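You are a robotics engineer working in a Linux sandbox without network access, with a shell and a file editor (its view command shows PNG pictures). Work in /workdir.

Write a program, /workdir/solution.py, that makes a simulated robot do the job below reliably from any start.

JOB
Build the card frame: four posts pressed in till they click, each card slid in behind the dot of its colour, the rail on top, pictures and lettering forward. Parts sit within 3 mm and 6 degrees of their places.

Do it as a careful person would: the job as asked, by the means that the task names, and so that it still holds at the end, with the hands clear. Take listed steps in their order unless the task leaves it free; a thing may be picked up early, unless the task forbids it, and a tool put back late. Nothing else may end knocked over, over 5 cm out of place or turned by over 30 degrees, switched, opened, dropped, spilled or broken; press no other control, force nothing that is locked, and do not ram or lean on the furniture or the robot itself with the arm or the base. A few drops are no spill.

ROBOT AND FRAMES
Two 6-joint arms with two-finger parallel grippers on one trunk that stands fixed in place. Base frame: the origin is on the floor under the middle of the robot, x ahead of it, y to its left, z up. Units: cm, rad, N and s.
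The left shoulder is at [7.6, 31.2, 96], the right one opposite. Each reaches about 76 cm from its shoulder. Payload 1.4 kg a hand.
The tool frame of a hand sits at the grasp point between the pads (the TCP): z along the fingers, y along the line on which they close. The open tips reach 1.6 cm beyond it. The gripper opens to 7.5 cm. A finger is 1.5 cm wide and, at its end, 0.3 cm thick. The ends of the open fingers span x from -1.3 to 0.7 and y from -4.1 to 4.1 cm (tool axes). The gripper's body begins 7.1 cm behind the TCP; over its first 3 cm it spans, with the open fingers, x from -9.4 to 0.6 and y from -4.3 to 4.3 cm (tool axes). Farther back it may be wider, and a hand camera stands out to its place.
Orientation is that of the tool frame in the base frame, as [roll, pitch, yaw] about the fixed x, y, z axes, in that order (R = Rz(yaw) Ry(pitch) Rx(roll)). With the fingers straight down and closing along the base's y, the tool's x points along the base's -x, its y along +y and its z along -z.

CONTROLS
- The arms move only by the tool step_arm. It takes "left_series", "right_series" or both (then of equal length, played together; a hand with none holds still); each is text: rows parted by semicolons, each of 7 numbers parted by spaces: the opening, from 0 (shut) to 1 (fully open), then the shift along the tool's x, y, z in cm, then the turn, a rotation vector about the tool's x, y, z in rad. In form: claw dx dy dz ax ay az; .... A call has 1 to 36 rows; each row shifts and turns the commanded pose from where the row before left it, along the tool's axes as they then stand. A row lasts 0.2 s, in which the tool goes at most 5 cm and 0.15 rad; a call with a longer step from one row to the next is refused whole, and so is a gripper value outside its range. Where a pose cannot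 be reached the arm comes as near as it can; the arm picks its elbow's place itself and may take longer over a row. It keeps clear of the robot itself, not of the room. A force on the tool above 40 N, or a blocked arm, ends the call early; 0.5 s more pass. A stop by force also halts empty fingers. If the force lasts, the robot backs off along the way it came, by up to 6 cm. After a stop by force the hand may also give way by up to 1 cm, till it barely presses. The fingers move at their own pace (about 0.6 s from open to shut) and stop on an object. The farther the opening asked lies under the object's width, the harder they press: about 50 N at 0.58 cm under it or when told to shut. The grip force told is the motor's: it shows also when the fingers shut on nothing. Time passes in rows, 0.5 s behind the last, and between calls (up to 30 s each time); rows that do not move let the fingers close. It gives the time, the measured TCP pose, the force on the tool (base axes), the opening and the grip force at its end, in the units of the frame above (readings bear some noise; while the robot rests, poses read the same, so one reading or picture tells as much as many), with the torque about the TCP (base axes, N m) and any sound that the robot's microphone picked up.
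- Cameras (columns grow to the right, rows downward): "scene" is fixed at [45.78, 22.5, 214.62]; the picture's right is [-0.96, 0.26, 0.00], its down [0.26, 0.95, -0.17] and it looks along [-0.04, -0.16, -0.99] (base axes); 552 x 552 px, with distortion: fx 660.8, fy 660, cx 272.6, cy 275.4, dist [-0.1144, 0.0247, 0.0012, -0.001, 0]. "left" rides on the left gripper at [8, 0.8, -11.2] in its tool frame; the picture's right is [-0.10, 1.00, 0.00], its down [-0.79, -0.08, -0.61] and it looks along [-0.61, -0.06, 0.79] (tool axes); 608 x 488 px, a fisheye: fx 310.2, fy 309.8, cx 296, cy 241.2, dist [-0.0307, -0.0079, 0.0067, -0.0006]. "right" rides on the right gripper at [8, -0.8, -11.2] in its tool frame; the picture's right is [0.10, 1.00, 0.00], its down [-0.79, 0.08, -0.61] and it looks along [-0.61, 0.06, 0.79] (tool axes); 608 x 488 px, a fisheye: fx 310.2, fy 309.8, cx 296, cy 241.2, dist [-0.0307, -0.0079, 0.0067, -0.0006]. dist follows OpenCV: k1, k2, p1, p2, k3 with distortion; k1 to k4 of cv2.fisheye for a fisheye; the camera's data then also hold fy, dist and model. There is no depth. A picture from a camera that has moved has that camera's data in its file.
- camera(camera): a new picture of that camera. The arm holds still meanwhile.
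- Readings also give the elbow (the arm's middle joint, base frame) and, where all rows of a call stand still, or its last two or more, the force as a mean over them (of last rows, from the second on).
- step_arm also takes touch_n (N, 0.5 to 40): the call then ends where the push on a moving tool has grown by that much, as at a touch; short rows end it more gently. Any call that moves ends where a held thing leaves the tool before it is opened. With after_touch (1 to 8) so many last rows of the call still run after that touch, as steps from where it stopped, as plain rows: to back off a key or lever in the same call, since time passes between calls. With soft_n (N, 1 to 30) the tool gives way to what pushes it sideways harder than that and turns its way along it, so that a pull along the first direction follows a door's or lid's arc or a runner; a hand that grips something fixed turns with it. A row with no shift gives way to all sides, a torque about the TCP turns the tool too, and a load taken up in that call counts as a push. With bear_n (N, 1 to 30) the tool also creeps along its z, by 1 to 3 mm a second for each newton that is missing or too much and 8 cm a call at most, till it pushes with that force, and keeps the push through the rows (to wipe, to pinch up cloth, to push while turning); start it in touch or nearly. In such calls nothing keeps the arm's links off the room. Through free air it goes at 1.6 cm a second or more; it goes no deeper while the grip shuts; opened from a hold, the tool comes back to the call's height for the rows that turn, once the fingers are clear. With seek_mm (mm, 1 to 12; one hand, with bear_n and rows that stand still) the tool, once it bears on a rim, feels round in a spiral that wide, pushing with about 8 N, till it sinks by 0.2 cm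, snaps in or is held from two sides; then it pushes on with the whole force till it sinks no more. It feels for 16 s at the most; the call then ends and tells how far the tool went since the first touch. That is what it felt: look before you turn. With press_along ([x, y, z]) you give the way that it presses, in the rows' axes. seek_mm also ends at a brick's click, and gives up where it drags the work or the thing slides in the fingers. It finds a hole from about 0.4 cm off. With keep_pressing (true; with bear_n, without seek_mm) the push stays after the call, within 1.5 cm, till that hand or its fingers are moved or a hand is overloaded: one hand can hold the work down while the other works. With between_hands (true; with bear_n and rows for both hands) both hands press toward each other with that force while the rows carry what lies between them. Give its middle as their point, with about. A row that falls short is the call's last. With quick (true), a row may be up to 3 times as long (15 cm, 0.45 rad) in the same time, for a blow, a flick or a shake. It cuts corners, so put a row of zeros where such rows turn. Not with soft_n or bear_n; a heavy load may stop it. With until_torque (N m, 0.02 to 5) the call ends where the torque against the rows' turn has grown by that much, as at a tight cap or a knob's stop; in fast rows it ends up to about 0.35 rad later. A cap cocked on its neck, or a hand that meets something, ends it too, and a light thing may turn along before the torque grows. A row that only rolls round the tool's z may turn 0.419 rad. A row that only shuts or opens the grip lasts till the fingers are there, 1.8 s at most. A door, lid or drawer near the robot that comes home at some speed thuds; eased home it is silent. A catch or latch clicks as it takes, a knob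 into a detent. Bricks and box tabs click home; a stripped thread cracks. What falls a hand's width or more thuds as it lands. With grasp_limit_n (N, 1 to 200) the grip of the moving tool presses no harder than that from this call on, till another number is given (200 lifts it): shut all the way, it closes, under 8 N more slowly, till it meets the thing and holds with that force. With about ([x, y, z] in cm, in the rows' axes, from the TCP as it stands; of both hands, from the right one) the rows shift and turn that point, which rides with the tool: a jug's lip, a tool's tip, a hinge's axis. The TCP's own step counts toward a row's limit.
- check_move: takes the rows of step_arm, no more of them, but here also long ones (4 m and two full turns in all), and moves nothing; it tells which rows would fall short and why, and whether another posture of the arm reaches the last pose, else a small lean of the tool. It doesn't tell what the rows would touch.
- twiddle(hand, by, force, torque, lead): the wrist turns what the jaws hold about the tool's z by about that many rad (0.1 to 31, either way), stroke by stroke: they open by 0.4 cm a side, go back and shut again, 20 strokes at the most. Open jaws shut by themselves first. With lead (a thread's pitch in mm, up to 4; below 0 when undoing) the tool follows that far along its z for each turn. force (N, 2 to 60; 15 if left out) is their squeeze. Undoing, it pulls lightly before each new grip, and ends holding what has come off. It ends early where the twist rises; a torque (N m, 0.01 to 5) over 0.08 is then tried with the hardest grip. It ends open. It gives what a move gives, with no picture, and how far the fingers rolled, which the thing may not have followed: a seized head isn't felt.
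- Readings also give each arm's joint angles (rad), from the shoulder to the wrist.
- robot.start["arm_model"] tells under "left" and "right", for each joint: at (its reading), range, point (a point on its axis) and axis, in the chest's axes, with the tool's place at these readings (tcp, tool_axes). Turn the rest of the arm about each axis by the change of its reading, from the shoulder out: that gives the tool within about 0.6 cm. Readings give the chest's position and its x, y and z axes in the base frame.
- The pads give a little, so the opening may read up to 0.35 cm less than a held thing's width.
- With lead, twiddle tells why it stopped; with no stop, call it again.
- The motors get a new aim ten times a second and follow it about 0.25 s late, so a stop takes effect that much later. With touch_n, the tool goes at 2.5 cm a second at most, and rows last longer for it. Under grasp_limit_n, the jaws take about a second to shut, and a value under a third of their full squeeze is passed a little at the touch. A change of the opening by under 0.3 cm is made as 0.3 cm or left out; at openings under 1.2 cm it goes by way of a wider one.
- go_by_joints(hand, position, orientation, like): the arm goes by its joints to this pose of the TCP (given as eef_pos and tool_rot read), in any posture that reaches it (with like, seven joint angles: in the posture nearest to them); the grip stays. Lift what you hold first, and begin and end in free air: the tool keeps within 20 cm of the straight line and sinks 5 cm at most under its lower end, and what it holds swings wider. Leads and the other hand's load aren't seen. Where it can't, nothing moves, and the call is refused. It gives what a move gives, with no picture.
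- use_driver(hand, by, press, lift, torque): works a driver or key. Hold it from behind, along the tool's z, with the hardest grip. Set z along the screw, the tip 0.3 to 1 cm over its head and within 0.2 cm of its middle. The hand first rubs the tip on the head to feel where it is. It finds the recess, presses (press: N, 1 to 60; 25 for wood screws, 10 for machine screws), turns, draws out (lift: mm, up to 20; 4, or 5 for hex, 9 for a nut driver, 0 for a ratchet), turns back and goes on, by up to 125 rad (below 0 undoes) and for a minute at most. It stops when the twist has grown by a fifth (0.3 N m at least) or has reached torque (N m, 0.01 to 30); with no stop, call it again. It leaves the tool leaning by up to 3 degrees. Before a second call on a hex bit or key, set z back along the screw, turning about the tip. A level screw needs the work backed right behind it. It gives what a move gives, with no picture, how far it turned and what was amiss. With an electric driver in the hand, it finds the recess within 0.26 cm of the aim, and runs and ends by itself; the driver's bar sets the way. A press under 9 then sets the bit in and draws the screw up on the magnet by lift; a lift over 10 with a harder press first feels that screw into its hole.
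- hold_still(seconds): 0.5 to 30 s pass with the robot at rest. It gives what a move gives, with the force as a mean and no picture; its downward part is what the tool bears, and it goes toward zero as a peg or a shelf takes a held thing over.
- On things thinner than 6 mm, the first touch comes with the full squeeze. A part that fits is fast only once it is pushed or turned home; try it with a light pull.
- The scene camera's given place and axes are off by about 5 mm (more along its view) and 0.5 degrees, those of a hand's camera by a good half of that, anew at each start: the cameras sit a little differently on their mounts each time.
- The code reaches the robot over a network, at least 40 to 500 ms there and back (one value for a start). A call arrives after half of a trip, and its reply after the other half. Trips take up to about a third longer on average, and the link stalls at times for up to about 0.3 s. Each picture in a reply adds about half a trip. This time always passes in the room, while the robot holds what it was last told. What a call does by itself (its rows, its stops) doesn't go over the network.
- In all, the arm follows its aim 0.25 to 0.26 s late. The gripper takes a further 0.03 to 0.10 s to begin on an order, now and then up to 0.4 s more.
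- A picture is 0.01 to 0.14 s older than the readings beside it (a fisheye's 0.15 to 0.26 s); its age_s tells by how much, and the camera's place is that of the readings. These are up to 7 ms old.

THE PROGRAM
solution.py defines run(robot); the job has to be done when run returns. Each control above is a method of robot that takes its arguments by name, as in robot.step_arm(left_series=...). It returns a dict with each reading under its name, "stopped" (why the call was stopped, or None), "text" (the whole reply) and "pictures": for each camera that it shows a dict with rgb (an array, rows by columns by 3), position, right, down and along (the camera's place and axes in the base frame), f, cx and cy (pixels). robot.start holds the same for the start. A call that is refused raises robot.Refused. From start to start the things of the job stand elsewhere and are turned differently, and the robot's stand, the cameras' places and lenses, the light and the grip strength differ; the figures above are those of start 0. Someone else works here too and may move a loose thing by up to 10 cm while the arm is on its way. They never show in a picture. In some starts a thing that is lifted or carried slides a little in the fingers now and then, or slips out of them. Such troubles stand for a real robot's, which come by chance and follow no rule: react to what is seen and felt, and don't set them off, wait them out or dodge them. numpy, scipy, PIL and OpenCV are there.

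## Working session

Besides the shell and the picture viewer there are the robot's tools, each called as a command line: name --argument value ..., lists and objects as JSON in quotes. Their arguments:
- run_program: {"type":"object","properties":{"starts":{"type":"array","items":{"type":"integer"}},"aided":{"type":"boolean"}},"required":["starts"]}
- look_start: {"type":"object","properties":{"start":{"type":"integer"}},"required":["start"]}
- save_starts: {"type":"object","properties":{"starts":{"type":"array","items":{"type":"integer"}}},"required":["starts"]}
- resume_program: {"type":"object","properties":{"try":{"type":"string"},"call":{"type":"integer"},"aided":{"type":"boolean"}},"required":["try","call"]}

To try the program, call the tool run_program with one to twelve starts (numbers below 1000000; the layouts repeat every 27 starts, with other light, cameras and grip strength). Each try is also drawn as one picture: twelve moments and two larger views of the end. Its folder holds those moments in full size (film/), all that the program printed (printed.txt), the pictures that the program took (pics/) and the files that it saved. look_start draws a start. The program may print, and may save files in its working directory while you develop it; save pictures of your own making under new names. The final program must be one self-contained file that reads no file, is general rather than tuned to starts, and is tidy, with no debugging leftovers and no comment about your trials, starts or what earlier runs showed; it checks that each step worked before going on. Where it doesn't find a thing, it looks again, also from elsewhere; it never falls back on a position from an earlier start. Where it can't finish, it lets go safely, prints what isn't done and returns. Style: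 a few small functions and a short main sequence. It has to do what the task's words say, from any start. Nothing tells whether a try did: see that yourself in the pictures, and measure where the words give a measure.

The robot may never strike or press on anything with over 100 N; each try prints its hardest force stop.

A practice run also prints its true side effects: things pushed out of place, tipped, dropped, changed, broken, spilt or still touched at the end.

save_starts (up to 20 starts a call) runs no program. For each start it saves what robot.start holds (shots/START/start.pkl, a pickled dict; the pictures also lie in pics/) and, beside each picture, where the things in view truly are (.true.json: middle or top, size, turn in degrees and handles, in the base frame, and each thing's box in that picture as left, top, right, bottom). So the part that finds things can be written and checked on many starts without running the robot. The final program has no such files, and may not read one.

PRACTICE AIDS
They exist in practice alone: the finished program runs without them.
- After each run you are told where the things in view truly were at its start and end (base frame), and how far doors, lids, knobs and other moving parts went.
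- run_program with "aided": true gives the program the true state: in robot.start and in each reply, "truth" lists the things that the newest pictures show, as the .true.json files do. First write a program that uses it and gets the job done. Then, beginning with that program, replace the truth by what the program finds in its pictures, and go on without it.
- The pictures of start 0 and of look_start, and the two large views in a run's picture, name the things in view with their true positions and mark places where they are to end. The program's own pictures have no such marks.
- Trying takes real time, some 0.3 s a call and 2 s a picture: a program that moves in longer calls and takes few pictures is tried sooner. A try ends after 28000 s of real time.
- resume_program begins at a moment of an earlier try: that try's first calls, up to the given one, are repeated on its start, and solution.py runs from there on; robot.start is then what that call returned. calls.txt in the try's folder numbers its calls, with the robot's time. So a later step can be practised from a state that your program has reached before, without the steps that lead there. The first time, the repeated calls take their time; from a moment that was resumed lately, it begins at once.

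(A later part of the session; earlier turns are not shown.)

View /workdir/v/a.png

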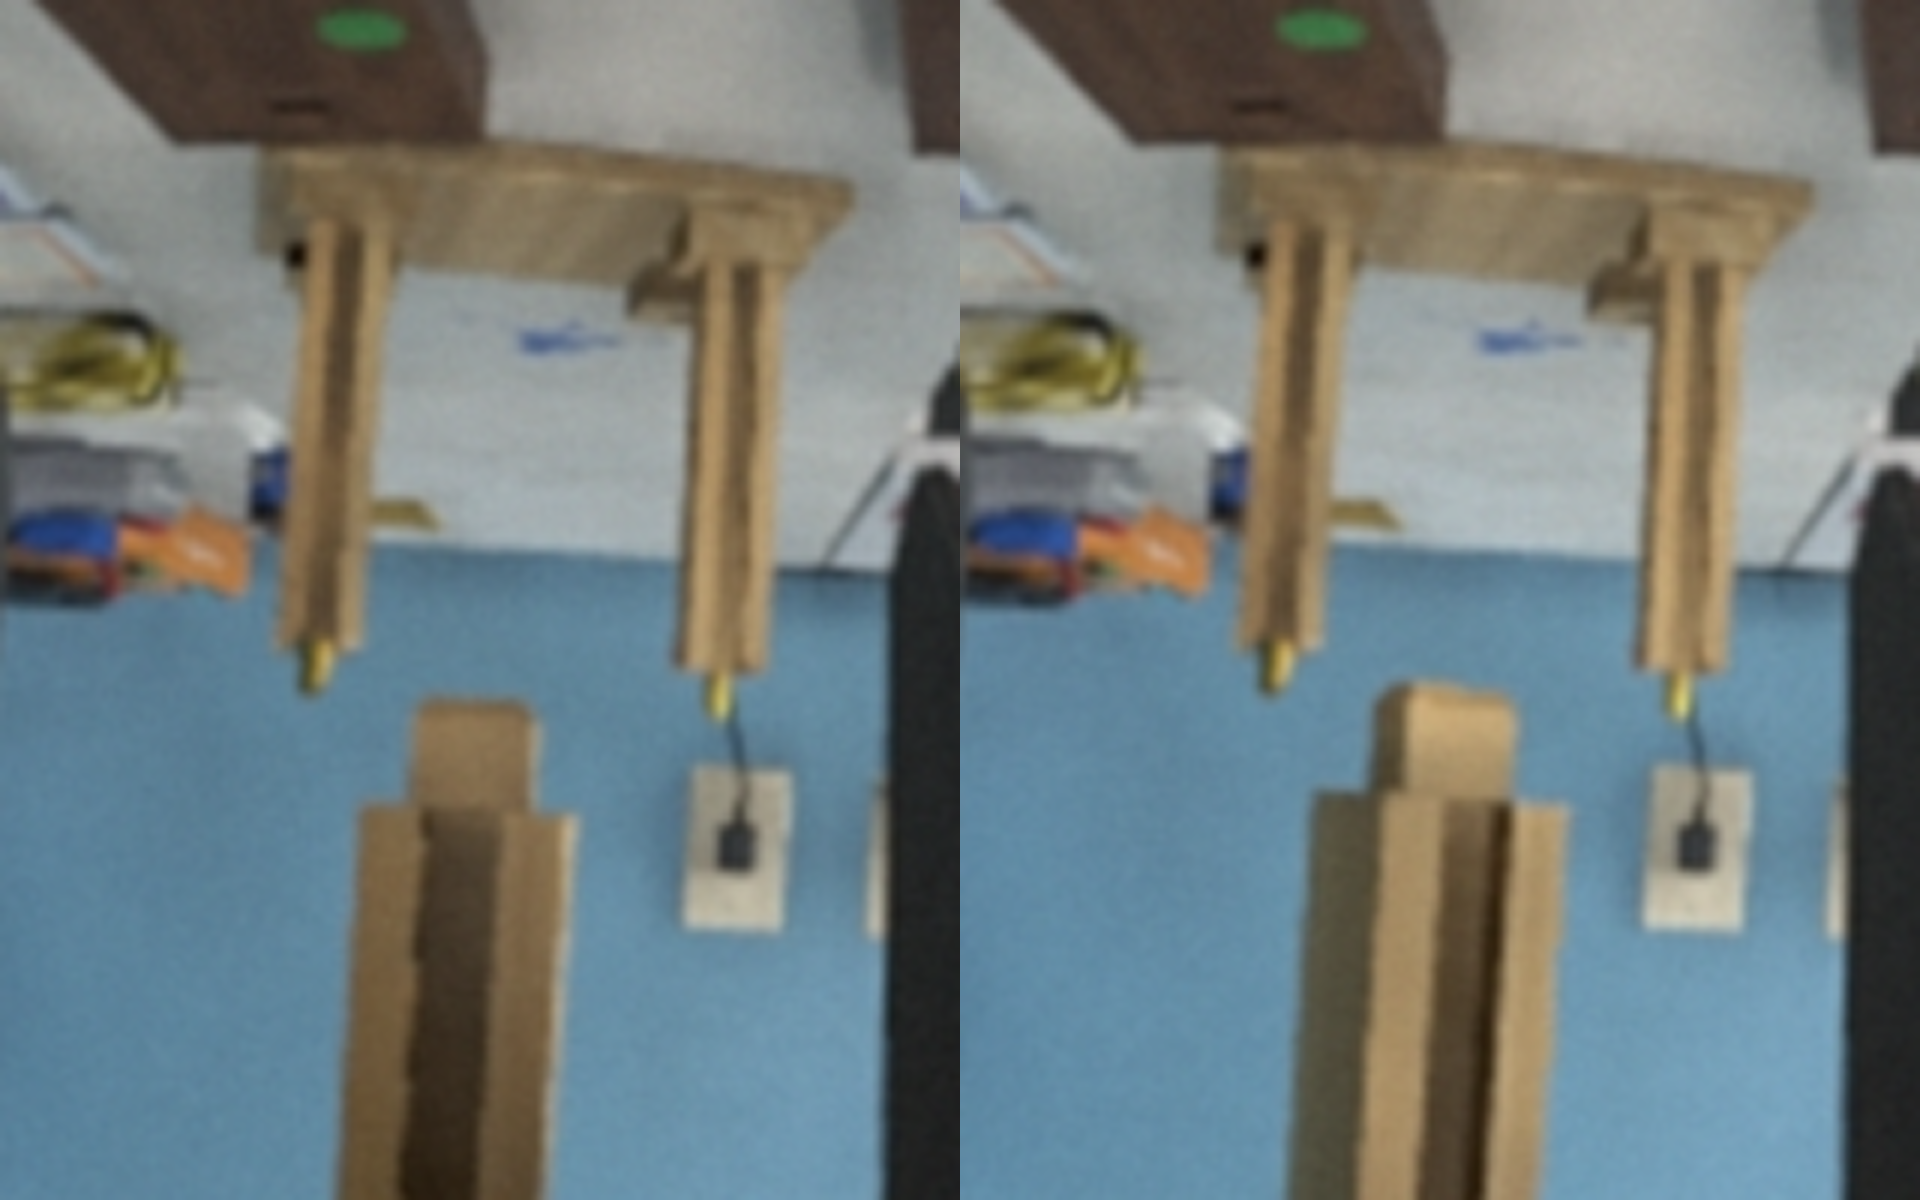

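```bash
cd /workdir && ls -la && wc -l *.py && cat geo.py mod.py
```

```text
total 85800
drwxr-xr-x  8 agent agent     4096 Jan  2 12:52 .
drwxr-xr-x 22 root  root      4096 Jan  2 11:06 ..
drwxr-xr-x  2 agent agent     4096 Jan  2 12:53 __pycache__
-rw-r--r--  1 agent agent     7093 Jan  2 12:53 arm.py
-rw-r--r--  1 agent agent     1663 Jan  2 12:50 dd.py
-rw-r--r--  1 agent agent     1815 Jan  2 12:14 dl.py
-rw-r--r--  1 agent agent     4764 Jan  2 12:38 dv.py
-rw-r--r--  1 agent agent      834 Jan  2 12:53 ex.py
-rw-r--r--  1 agent agent     2855 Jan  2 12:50 fit0.py
-rw-r--r--  1 agent agent     7554 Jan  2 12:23 fit5.pkl
-rw-r--r--  1 agent agent     3670 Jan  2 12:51 geo.py
-rw-r--r--  1 agent agent     7186 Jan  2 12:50 geo0.py
-rw-r--r--  1 agent agent 56968058 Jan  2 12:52 ims.pkl
-rw-r--r--  1 agent agent     2521 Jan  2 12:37 kin.py
-rw-r--r--  1 agent agent     2551 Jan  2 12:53 mod.py
-rw-r--r--  1 agent agent     2183 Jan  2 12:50 mod0.py
-rw-r--r--  1 agent agent      808 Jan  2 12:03 mont.py
drwxr-xr-x  2 agent agent     4096 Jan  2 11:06 pics
-rw-r--r--  1 agent agent      552 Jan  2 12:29 plot.py
-rw-r--r--  1 agent agent 30685525 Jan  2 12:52 res.pkl
drwxr-xr-x 14 agent agent     4096 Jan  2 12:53 runs
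-rw-r--r--  1 agent agent    10080 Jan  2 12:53 see.py
drwxr-xr-x 29 agent agent     4096 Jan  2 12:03 shots
-rw-r--r--  1 agent agent     2658 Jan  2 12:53 solution.py
drwxr-xr-x  3 agent agent     4096 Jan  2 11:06 start0
-rw-r--r--  1 agent agent      818 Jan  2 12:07 t1.py
-rw-r--r--  1 agent agent      395 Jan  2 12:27 t10.py
-rw-r--r--  1 agent agent      762 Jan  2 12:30 t11.py
-rw-r--r--  1 agent agent      893 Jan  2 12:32 t12.py
-rw-r--r--  1 agent agent      278 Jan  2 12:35 t13.py
-rw-r--r--  1 agent agent     2144 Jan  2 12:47 t14.py
-rw-r--r--  1 agent agent     1224 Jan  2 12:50 t15.py
-rw-r--r--  1 agent agent     1798 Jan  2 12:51 t16.py
-rw-r--r--  1 agent agent     1197 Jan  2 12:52 t17.py
-rw-r--r--  1 agent agent      609 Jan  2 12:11 t2.py
-rw-r--r--  1 agent agent     1111 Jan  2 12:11 t3.py
-rw-r--r--  1 agent agent      638 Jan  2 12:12 t4.py
-rw-r--r--  1 agent agent     1844 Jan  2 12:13 t5.py
-rw-r--r--  1 agent agent      680 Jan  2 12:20 t6.py
-rw-r--r--  1 agent agent      725 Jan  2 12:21 t7.py
-rw-r--r--  1 agent agent     1303 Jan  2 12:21 t8.py
-rw-r--r--  1 agent agent      897 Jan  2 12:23 t9.py
-rw-r--r--  1 agent agent      903 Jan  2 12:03 tab.py
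-rw-r--r--  1 agent agent      415 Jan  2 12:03 up.py
drwxr-xr-x  2 agent agent     4096 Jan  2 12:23 v
  129 arm.py
   28 dd.py
   32 dl.py
   92 dv.py
   16 ex.py
   48 fit0.py
  103 geo.py
  178 geo0.py
   56 kin.py
   53 mod.py
   32 mod0.py
   16 mont.py
    8 plot.py
  172 see.py
   37 solution.py
   17 t1.py
    9 t10.py
   15 t11.py
   17 t12.py
    7 t13.py
   39 t14.py
   22 t15.py
   29 t16.py
   17 t17.py
   13 t2.py
   20 t3.py
   14 t4.py
   28 t5.py
   17 t6.py
   10 t7.py
   16 t8.py
   16 t9.py
   17 tab.py
    7 up.py
 1330 total
import itertools

import cv2
import numpy as np
from scipy.spatial import ConvexHull
from scipy.spatial.transform import Rotation

# ---------------------------------------------------------------- poses (cm, degrees)


def pose(at=(0, 0, 0), turn=(0, 0, 0)):
    """A 4x4 pose from a position and a rotation vector."""
    m = np.eye(4)
    m[:3, :3] = cv2.Rodrigues(np.radians(np.array(turn, float)))[0]
    m[:3, 3] = at
    return m


def vector(m):
    """Position and rotation vector of a pose, in one array."""
    return np.r_[m[:3, 3], Rotation.from_matrix(m[:3, :3]).as_rotvec(degrees=True)]


def moved(m, points):
    return np.asarray(points, float) @ m[:3, :3].T + m[:3, 3]


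def unit(v):
    return v / (norm(v)[..., None] + 1e-12)


def norm(v):
    return np.linalg.norm(v, axis=-1)


def dot(a, b):
    return (a * b).sum(-1)


inverse = np.linalg.inv

# ---------------------------------------------------------------- shapes

DARK, WOOD, RED, GREEN, BLUE, BRASS, PAINT, GREY, HOLE, ANY = range(10)


class Solid:
    """A convex piece: its face planes, and points on its edges with the normals of the faces that meet there."""

    def __init__(self, corners, stuff, edged=True, rounding=0.0):
        self.corners, self.stuff, self.rounding = np.array(corners, float), stuff, rounding
        self.planes = np.unique(ConvexHull(self.corners).equations.round(5) + 0.0, axis=0)
        on = abs(self.corners @ self.planes[:, :3].T + self.planes[:, 3]) < 1e-3
        edges = []
        for i, j in itertools.combinations(range(len(self.planes)) if edged else (), 2):
            ends = self.corners[on[:, i] & on[:, j]]
            if len(ends) == 2:
                count = int(7 * norm(ends[1] - ends[0]) ** 0.6)
                edges += [[p, self.planes[i, :3], self.planes[j, :3]] for p in np.linspace(*ends, count + 2)[1:-1]]
        self.edges = np.array(edges).reshape(-1, 3, 3)


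def box(x, y, z, stuff, **options):
    return Solid(list(itertools.product(*[s if np.ndim(s) else (-s, s) for s in (x, y, z)])), stuff, **options)


class Mark:
    """A flat mark that faces up: points on its rim, each with the face's normal and the way out of the mark."""

    def __init__(self, at, size, stuff):
        self.at, self.stuff, self.rounding = np.array(at, float), stuff, 0.0
        if np.ndim(size):
            ways = [(np.array(w), np.array(w)[[1, 0, 2]]) for w in ((1, 0, 0), (-1, 0, 0), (0, 1, 0), (0, -1, 0))]
            rim = [((out + s * along) * (*size, 0), out) for out, along in ways for s in (-0.5, 0, 0.5)]
        else:
            ways = [np.array([np.cos(a), np.sin(a), 0]) for a in np.arange(20) * np.pi / 10]
            rim = [(size * out, out) for out in ways]
        self.edges = np.array([[self.at + p, (0, 0, 1), out] for p, out in rim], float)


class Thing:
    """A rigid thing in a tree of things. `slack` tells how far its pose may be off, along and about its own axes."""

    def __init__(self, name, parent, local, slack, solids=(), marks=()):
        self.name, self.parent, self.local = name, parent, local
        self.slack, self.solids, self.marks = slack, list(solids), list(marks)

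    @property
    def world(self):
        return self.local if self.parent is None else self.parent.world @ self.local

    @world.setter
    def world(self, m):
        self.local = m if self.parent is None else inverse(self.parent.world) @ m

    def line(self):
        """This thing and all that carry it."""
        return [self] + (self.parent.line() if self.parent else [])

    def attach(self, parent, slack):
        world = self.world
        self.parent, self.slack = parent, slack
        self.world = world
from geo import *

TABLE = 75.0
SOCKETS, BAYS = (-12.6, -4.2, 4.2, 12.6), (-8.4, 0.0, 8.4)
POST_SEATS = [(x, y, 2.2) for y in (-5, 5) for x in (-2.8, 2.8)]
CARD_SEATS = [(1.2, -6, 1.0), (-1.2, 0, 1.0), (1.2, 6, 1.0)]
DECK, POST_HEIGHT, TENON, PIN, CARD_HEIGHT = 2.2, 10.4, 1.1, 1.2, 10.2

FIXED = (0, 0, 0, 0, 0, 0)
ON_TABLE = (0.2, 0.2, 0, 0, 0, 0.7)
SEATED = (0.02, 0.02, 0.02, 0.3, 0.3, 0.5)


def make_base():
    marks = [Mark((x, -2.2, DECK + 0.03), 0.8, PAINT) for x in BAYS] + [Mark((x, 0, DECK), (0.43, 0.62), HOLE) for x in SOCKETS]
    return Thing("base", None, np.eye(4), ON_TABLE, [box(15, 3.5, (0, DECK), DARK, rounding=0.17)], marks)


def make_rail():
    marks = [Mark((x, 0, 1.7), 0.3, HOLE) for x in SOCKETS]
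    return Thing("rail", None, np.eye(4), ON_TABLE, [box(15, 1.2, (0, 1.7), DARK, rounding=0.05)], marks)


def make_post(holder, seat):
    section = [(0.42, 0), (1, 0), (1, POST_HEIGHT), (0.68, POST_HEIGHT), (0.42, POST_HEIGHT - 0.8)]
    cheeks = [Solid([(x, side * y, z) for x in (-0.85, 0.85) for y, z in section], WOOD) for side in (-1, 1)]
    pin = box(0.25, 0.25, (POST_HEIGHT, POST_HEIGHT + PIN), BRASS, edged=False)
    rest = [box(0.4, 0.42, (0, POST_HEIGHT), WOOD, edged=False), box(0.35, 0.45, (-TENON, 0), WOOD, edged=False), pin]
    return Thing("post", holder, pose(seat), SEATED, cheeks + rest)


def make_card(holder, seat):
    return Thing("card", holder, pose(seat), SEATED, [box(3.7, 0.35, (0, CARD_HEIGHT), PAINT, rounding=0.06)])


def make_holder(name, plate, seats, collar):
    """A plate (half length, half width, height) with a collar of that measure round each seat."""
    collars = [box((x - collar[0], x + collar[0]), (y - collar[1], y + collar[1]), (plate[2], collar[2]), WOOD)
               for x, y, _ in seats]
    return Thing(name, None, np.eye(4), ON_TABLE, [box(*plate[:2], (0, plate[2]), WOOD, rounding=0.1)] + collars)


def make_finger(hand, side):
    tip = [(x, y, 1.6) for x in (0.65, -0.35) for y in (0, 0.3)]
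    knee = [(x, y, -1.1) for x in (0.65, -2.8) for y in (0, 0.75)]
    root = [(x, y, -6.2) for x in (0.65, -8) for y in (0.45, 3)]
    return Thing("finger", hand, np.eye(4), FIXED, [Solid(np.array(tip + knee) * (1, side, 1), GREY),
                                                    Solid(np.array(knee + root) * (1, side, 1), GREY, edged=False)])


def make_hand():
    body = [box((-9.4, 0.7), 4.3, (-8, -6.2), GREY, edged=False), box((-9.4, 1), 5.5, (-14, -8), GREY, edged=False)]
    return Thing("hand", None, np.eye(4), (0.6, 0.6, 0.6, 2, 2, 2), body)
```

```bash
cd /workdir && cat see.py kin.py
```

```text
from mod import *

# ---------------------------------------------------------------- pictures

HUES = {DARK: (-35, 13, 0.1), WOOD: (-62, 12, 0.1), RED: (-5, 14, 0.3), GREEN: (-138, 28, 0.15),
        BLUE: (120, 28, 0.15), BRASS: (-70, 14, 0.4)}    # hue, its spread, least saturation


def camera_pose(picture):
    m = pose(picture["position"])
    m[:3, :3] = Rotation.from_matrix(np.array([picture[k] for k in ("right", "down", "along")]).T).as_matrix()
    return m


class View:
    """A picture, balanced so that the bare table is grey, with the thing that stands for its camera."""

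    def __init__(self, picture, camera):
        self.data, self.camera, self.f = picture, camera, picture["f"]
        self.rgb = np.asarray(picture["rgb"])[:, :, :3].astype(np.float32)
        spots = moved(inverse(camera.world), np.mgrid[36:60, -45:45, TABLE:TABLE + 1].reshape(3, -1).T)
        seen = self.read(spots[None, self.shows(spots)])[0] if self.shows(spots).sum() > 100 else self.rgb.reshape(-1, 3)
        seen = seen[seen.max(1) < 250]
        self.rgb /= np.median(seen[seen[:, 2] >= np.percentile(seen[:, 2], 60)], axis=0)

    def pixels(self, points):
        x, y, z = np.moveaxis(points, -1, 0)
        k = self.data["dist"]
        if self.data["model"] == "fisheye":
            r = np.hypot(x, y) + 1e-9
            t = np.minimum(np.arctan2(r, z), 1.3)
            s = t * np.polyval([k[3], k[2], k[1], k[0], 1], t * t) / r
            u, v = x * s, y * s
        else:
            x, y = x / z, y / z
            r2 = np.minimum(x * x + y * y, 1)
            s = np.polyval([k[4], k[1], k[0], 1], r2)
            u = x * s + 2 * k[2] * x * y + k[3] * (r2 + 2 * x * x)
            v = y * s + 2 * k[3] * x * y + k[2] * (r2 + 2 * y * y)
        return np.stack([self.f * u + self.data["cx"], self.data["fy"] * v + self.data["cy"]], -1)

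    def shows(self, points):
        uv = self.pixels(points)
        inside = (uv > 5).all(-1) & (uv < np.array(self.rgb.shape[1::-1]) - 6).all(-1)
        return inside & (unit(points)[..., 2] > 0.55)

    def read(self, points):
        """The colours at a grid of points (rows x columns x 3, in the camera's frame)."""
        return cv2.remap(self.rgb, self.pixels(points).astype(np.float32), None, cv2.INTER_CUBIC,
                         borderMode=cv2.BORDER_REPLICATE)


def likeness(colours):
    """How well each colour fits each kind of stuff, from 0 to 1; the stuff is the last axis."""
    r, g, b = np.moveaxis(np.log(np.maximum(colours, 0) + 0.03), -1, 0)
    hue, saturation = np.degrees(np.arctan2(b - g, r - g)), np.hypot(b - g, r - g)
    out = [np.exp(-0.5 * (((hue - h + 180) % 360 - 180) / spread) ** 2) * np.clip(saturation / least - 0.7, 0, 1)
           for h, spread, least in HUES.values()]
    grey = np.clip(-2 * g - 0.8, 0, 1) * np.clip(2 - 5 * saturation, 0, 1)
    return np.stack(out + [np.max(out[RED:BLUE + 1], 0), grey, np.clip(-2 * g - 1.6, 0, 1), 0 * g], -1)


def cast(solids, rays):
    """Distance to, and index of, the first of these (solid, pose) that each ray from the origin meets."""
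    depth, first = np.full(len(rays), np.inf), np.full(len(rays), -1)
    for i, (solid, m) in enumerate(solids):
        normals = solid.planes[:, :3] @ m[:3, :3].T
        slope = normals @ rays.T + 1e-12
        t = (normals @ m[:3, 3] - solid.planes[:, 3])[:, None] / slope
        near = np.where(slope < 0, t, 0).max(0)
        hit = (near < np.where(slope > 0, t, np.inf).min(0)) & (near < depth)
        depth[hit], first[hit] = near[hit], i
    return depth, first


class Outline:
    """The edges of the things as a view should show them, and where it does show edges like them."""

    def __init__(self, view, things, reach, only=None):
        eye = inverse(view.camera.world)
        rows, solids = [np.zeros((0, 13))], []
        for n, thing in enumerate(things):
            m = eye @ thing.world
            solids += [(s, m) for s in thing.solids]
            for piece in thing.solids + thing.marks if only is None or only in thing.line() else ():
                p, a, b = moved(m, piece.edges[:, 0]), *np.moveaxis(piece.edges[:, 1:] @ m[:3, :3].T, 1, 0)
                ray, along, mark = unit(p), unit(np.cross(a, b)), isinstance(piece, Mark)
                keep = dot(a, ray) < -0.3 if mark else np.minimum(dot(a, ray), dot(b, ray)) < 0
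                out = unit(np.cross(along, ray))
                out *= np.sign(dot(out, b if mark else a + b))[:, None]
                keep &= abs(dot(along, ray)) < 0.97
                inset = piece.rounding * np.maximum(dot(a + b, out) - 1, 0)
                sharp = 2 * mark + (dot(a, b) < 0.5) * (not mark)
                rows.append(np.c_[p, out, piece.edges[:, 0], np.tile([n, piece.stuff], (len(p), 1)), sharp, inset][keep])
        rows = np.vstack(rows)
        rows = rows[view.shows(rows[:, :3])]
        rows = rows[cast(solids, unit(rows[:, :3]))[0] > norm(rows[:, :3]) - 0.08]
        ray, out, far, stuff = unit(rows[:, :3]), rows[:, 3:6], norm(rows[:, :3]), rows[:, 10].astype(int)
        stuffs = np.array([s.stuff for s, _ in solids] + [ANY])
        inner = stuffs[cast(solids, unit(ray - 2 / view.f * out))[1]]
        beyond, outer = cast(solids, unit(ray + 2 / view.f * out))
        outer, mark = stuffs[outer], rows[:, 11] == 2
        keep = (beyond > far - 0.7) & (mark | (inner == stuff)) & ((outer != stuff) | (rows[:, 11] == 1))
        self.point, self.out, self.local = (rows[:, :3] - out * rows[:, 12:])[keep], out[keep], rows[keep, 6:9]
        self.thing, self.stuff, self.behind = rows[keep, 9].astype(int), stuff[keep], outer[keep]
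        self.things, self.view = things, view
        self.offset, self.weight = self.search(reach) if keep.any() else np.zeros((2, 0, 3))

    def search(self, reach):
        """For each edge point the three likeliest edges across it: their offsets (pixels) and weights."""
        s = np.arange(-reach - 2.5, reach + 2.6, 0.5)
        ray, n = unit(self.point), np.arange(len(self.point))[:, None]
        across = ray[:, None] + s[:, None] * self.out[:, None] / self.view.f
        colours = sum(self.view.read(across + k * np.cross(ray, self.out)[:, None] / self.view.f) for k in (-1, 0, 1)) / 3
        slope = norm(colours[:, 4:] - colours[:, :-4])[:, 2:-2]
        before, at, after = slope[:, :-2], slope[:, 1:-1], slope[:, 2:]
        inside, outside = colours[:, 1:-9], colours[:, 9:-1]
        contrast = np.clip(at / (norm(inside) + norm(outside) + 0.2) * 16 - 0.2, 0, 1)
        weight = contrast * ((at > before) & (at >= after))
        best = np.argsort(-weight, axis=1)[:, :min(8, reach)]
        before, at, after, weight = before[n, best], at[n, best], after[n, best], weight[n, best]
        own, other = likeness(inside[n, best]), likeness(outside[n, best])
        stuff, behind, k = self.stuff[:, None], self.behind[:, None], np.arange(best.shape[1])
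        fits = np.where(behind == ANY, 1 - 0.9 * other[n, k, stuff], 0.2 + 0.8 * np.sqrt(other[n, k, behind]))
        weight = weight * (0.03 + np.sqrt(own[n, k, stuff])) * np.where(behind == stuff, 0.4, 1) * fits
        offset = s[5:-5][best] + 0.25 * (after - before) / np.maximum(2 * at - before - after, 1e-9)
        best = np.argsort(-weight, axis=1)[:, :3]
        return offset[n, best], weight[n, best]

    def slopes(self, node):
        """How many pixels each edge point moves across its edge as the node shifts or turns."""
        m = inverse(self.view.camera.world) @ node.world
        out = self.out * (self.view.f / norm(self.point))[:, None]
        share = np.array([node in t.line() for t in self.things], float)[self.thing] - (node in self.view.camera.line())
        return share[:, None] * np.c_[out @ m[:3, :3], np.radians(np.cross(self.point - m[:3, 3], out) @ m[:3, :3])]

    def agreement(self, *things):
        """Which share of these things' silhouettes the picture bears out, and of how many points."""
        mine = np.isin(self.thing, [self.things.index(t) for t in things]) & (self.stuff != self.behind)
        found = (np.minimum(2.5 * self.weight, 1) * np.exp(-self.offset ** 2 / 3))[mine].max(1, initial=0)
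        return found.sum() / max(len(found), 1), len(found)


def solve(slopes, offset, weight, prior, start, blurs):
    """Move from start to the parameters (in units of their slack) that best lay the edges on the picture's."""
    x = start
    for blur in blurs:
        pull = weight * np.exp(-0.5 * ((offset - (slopes @ x)[:, None]) / blur) ** 2)
        total = pull.sum(1) + 0.15
        pull = pull / total[:, None] / (4 * blur ** 2)
        x = np.linalg.solve(slopes.T @ (slopes * pull.sum(1)[:, None]) + np.eye(len(x)),
                            slopes.T @ (pull * offset).sum(1) - prior)
    return np.log(total).sum() / 4 - 0.5 * ((x + prior) ** 2).sum(), x


def fit(views, things, free, reaches, starts=1, only=None):
    """Adjust the poses of the free things, each within its slack, till the model's edges lie on the pictures'."""
    first, slack = [t.local for t in free], np.concatenate([t.slack for t in free])
    chance = np.random.default_rng(0)
    for reach in reaches:
        lines = [Outline(view, things, reach, only) for view in views]
        slopes = np.vstack([np.hstack([o.slopes(t) for t in free]) for o in lines]) * slack
        offset, weight = np.vstack([o.offset for o in lines]), np.vstack([o.weight for o in lines])
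        prior = np.concatenate([vector(inverse(m) @ t.local) for m, t in zip(first, free)])
        prior = np.divide(prior, slack, out=0 * prior, where=slack > 0)
        finest = max(reach / 10, 0.6)
        tries = [(0 * prior, np.geomspace(blur, finest, 10)) for blur in (reach / 2, finest)]
        tries += [(chance.normal(size=len(prior)), np.geomspace(reach / 4, finest, 8)) for _ in range(starts - 1)]
        x = max((solve(slopes, offset, weight, prior, *t) for t in tries), key=lambda result: result[0])[1]
        for thing, step in zip(free, (x * slack).reshape(-1, 6)):
            thing.local = thing.local @ pose(step[:3], step[3:])
        starts = 1
from geo import *

# ---------------------------------------------------------------- kinematics

LINKS = [((0, 0, 0), 2), ((2, 0, 0), 1), ((0, 0, 26.4), 1), ((24.5, 0, 6), 1), ((0, 0, -7.4), 0), ((0, 0, 0), 2)]
FLANGE = pose((-4.4, 0, -16.63), (0, 180, 0))
STIFFNESS = np.array([140, 140, 140, 17.5, 17.5, 17.5])     # N cm per degree
FRICTION = np.array([0.22, 0.8, 0.5, 0.35, 0.3, 0.25])      # degrees by which a joint trails its order


def forward(shoulder, q):
    """The tool's pose for six joint angles (degrees), and its Jacobian."""
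    m, axes = pose(shoulder), []
    for (offset, axis), angle in zip(LINKS, q):
        m = m @ pose(offset, np.eye(3)[axis] * angle)
        axes.append((m[:3, 3], m[:3, axis]))
    m = m @ FLANGE
    return m, np.array([[*np.radians(np.cross(a, m[:3, 3] - p)), *a] for p, a in axes]).T


def joints(shoulder, m):
    """Joint angles for one or many tool poses, and the room left to the arm's limits (about degrees)."""
    x, y, z, at = np.moveaxis(m[..., :3, :], -1, 0)
    wrist = at - 4.4 * x - 16.63 * z - shoulder
    radial = unit(wrist * (1, 1, 0))
    across = np.cross((0, 0, 1), radial)
    pitch = np.arctan2(-dot(z, radial), -z[..., 2])
    r, h = dot(wrist, radial) - 2 + 7.4 * np.sin(pitch), wrist[..., 2] + 7.4 * np.cos(pitch)
    span, upper, lower = np.hypot(r, h), 26.4, np.hypot(24.5, 6)
    q2 = np.arctan2(r, h) - np.arccos(np.clip((upper ** 2 + span ** 2 - lower ** 2) / (2 * upper * span), -1, 1))
    q3 = np.arccos(np.clip((span ** 2 - upper ** 2 - lower ** 2) / (2 * upper * lower), -1, 1)) - np.arctan2(24.5, 6)
    q = np.degrees(np.stack([np.arctan2(wrist[..., 1], wrist[..., 0]), q2, q3, pitch - q2 - q3,
                             np.arcsin(np.clip(dot(z, across), -1, 1)),
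                             np.arctan2(-dot(x, across), dot(y, across))], -1))
    room = np.minimum(q - (-100, -88, -80, -178, -88, -118), (100, 118, 85, -2, 88, 118) - q).min(-1)
    return q, np.minimum(room, 3 * (upper + lower - span))


def twist(a, b):
    """The shift and turn, in the base frame's axes, that lead from pose a to pose b."""
    return np.r_[b[:3, 3] - a[:3, 3], vector(b @ inverse(a))[3:]]


def twisted(m, t):
    out = pose(turn=t[3:]) @ m
    out[:3, 3] = m[:3, 3] + t[:3]
    return out


def raised(m, height):
    return pose((0, 0, height)) @ m


def tool(at, yaw=0, tilt=0):
    """Fingers down, turned by yaw, then tilted; a positive tilt lowers the camera's side."""
    return pose(at, (0, 0, yaw)) @ pose(turn=(0, 180 - tilt, 0))
```

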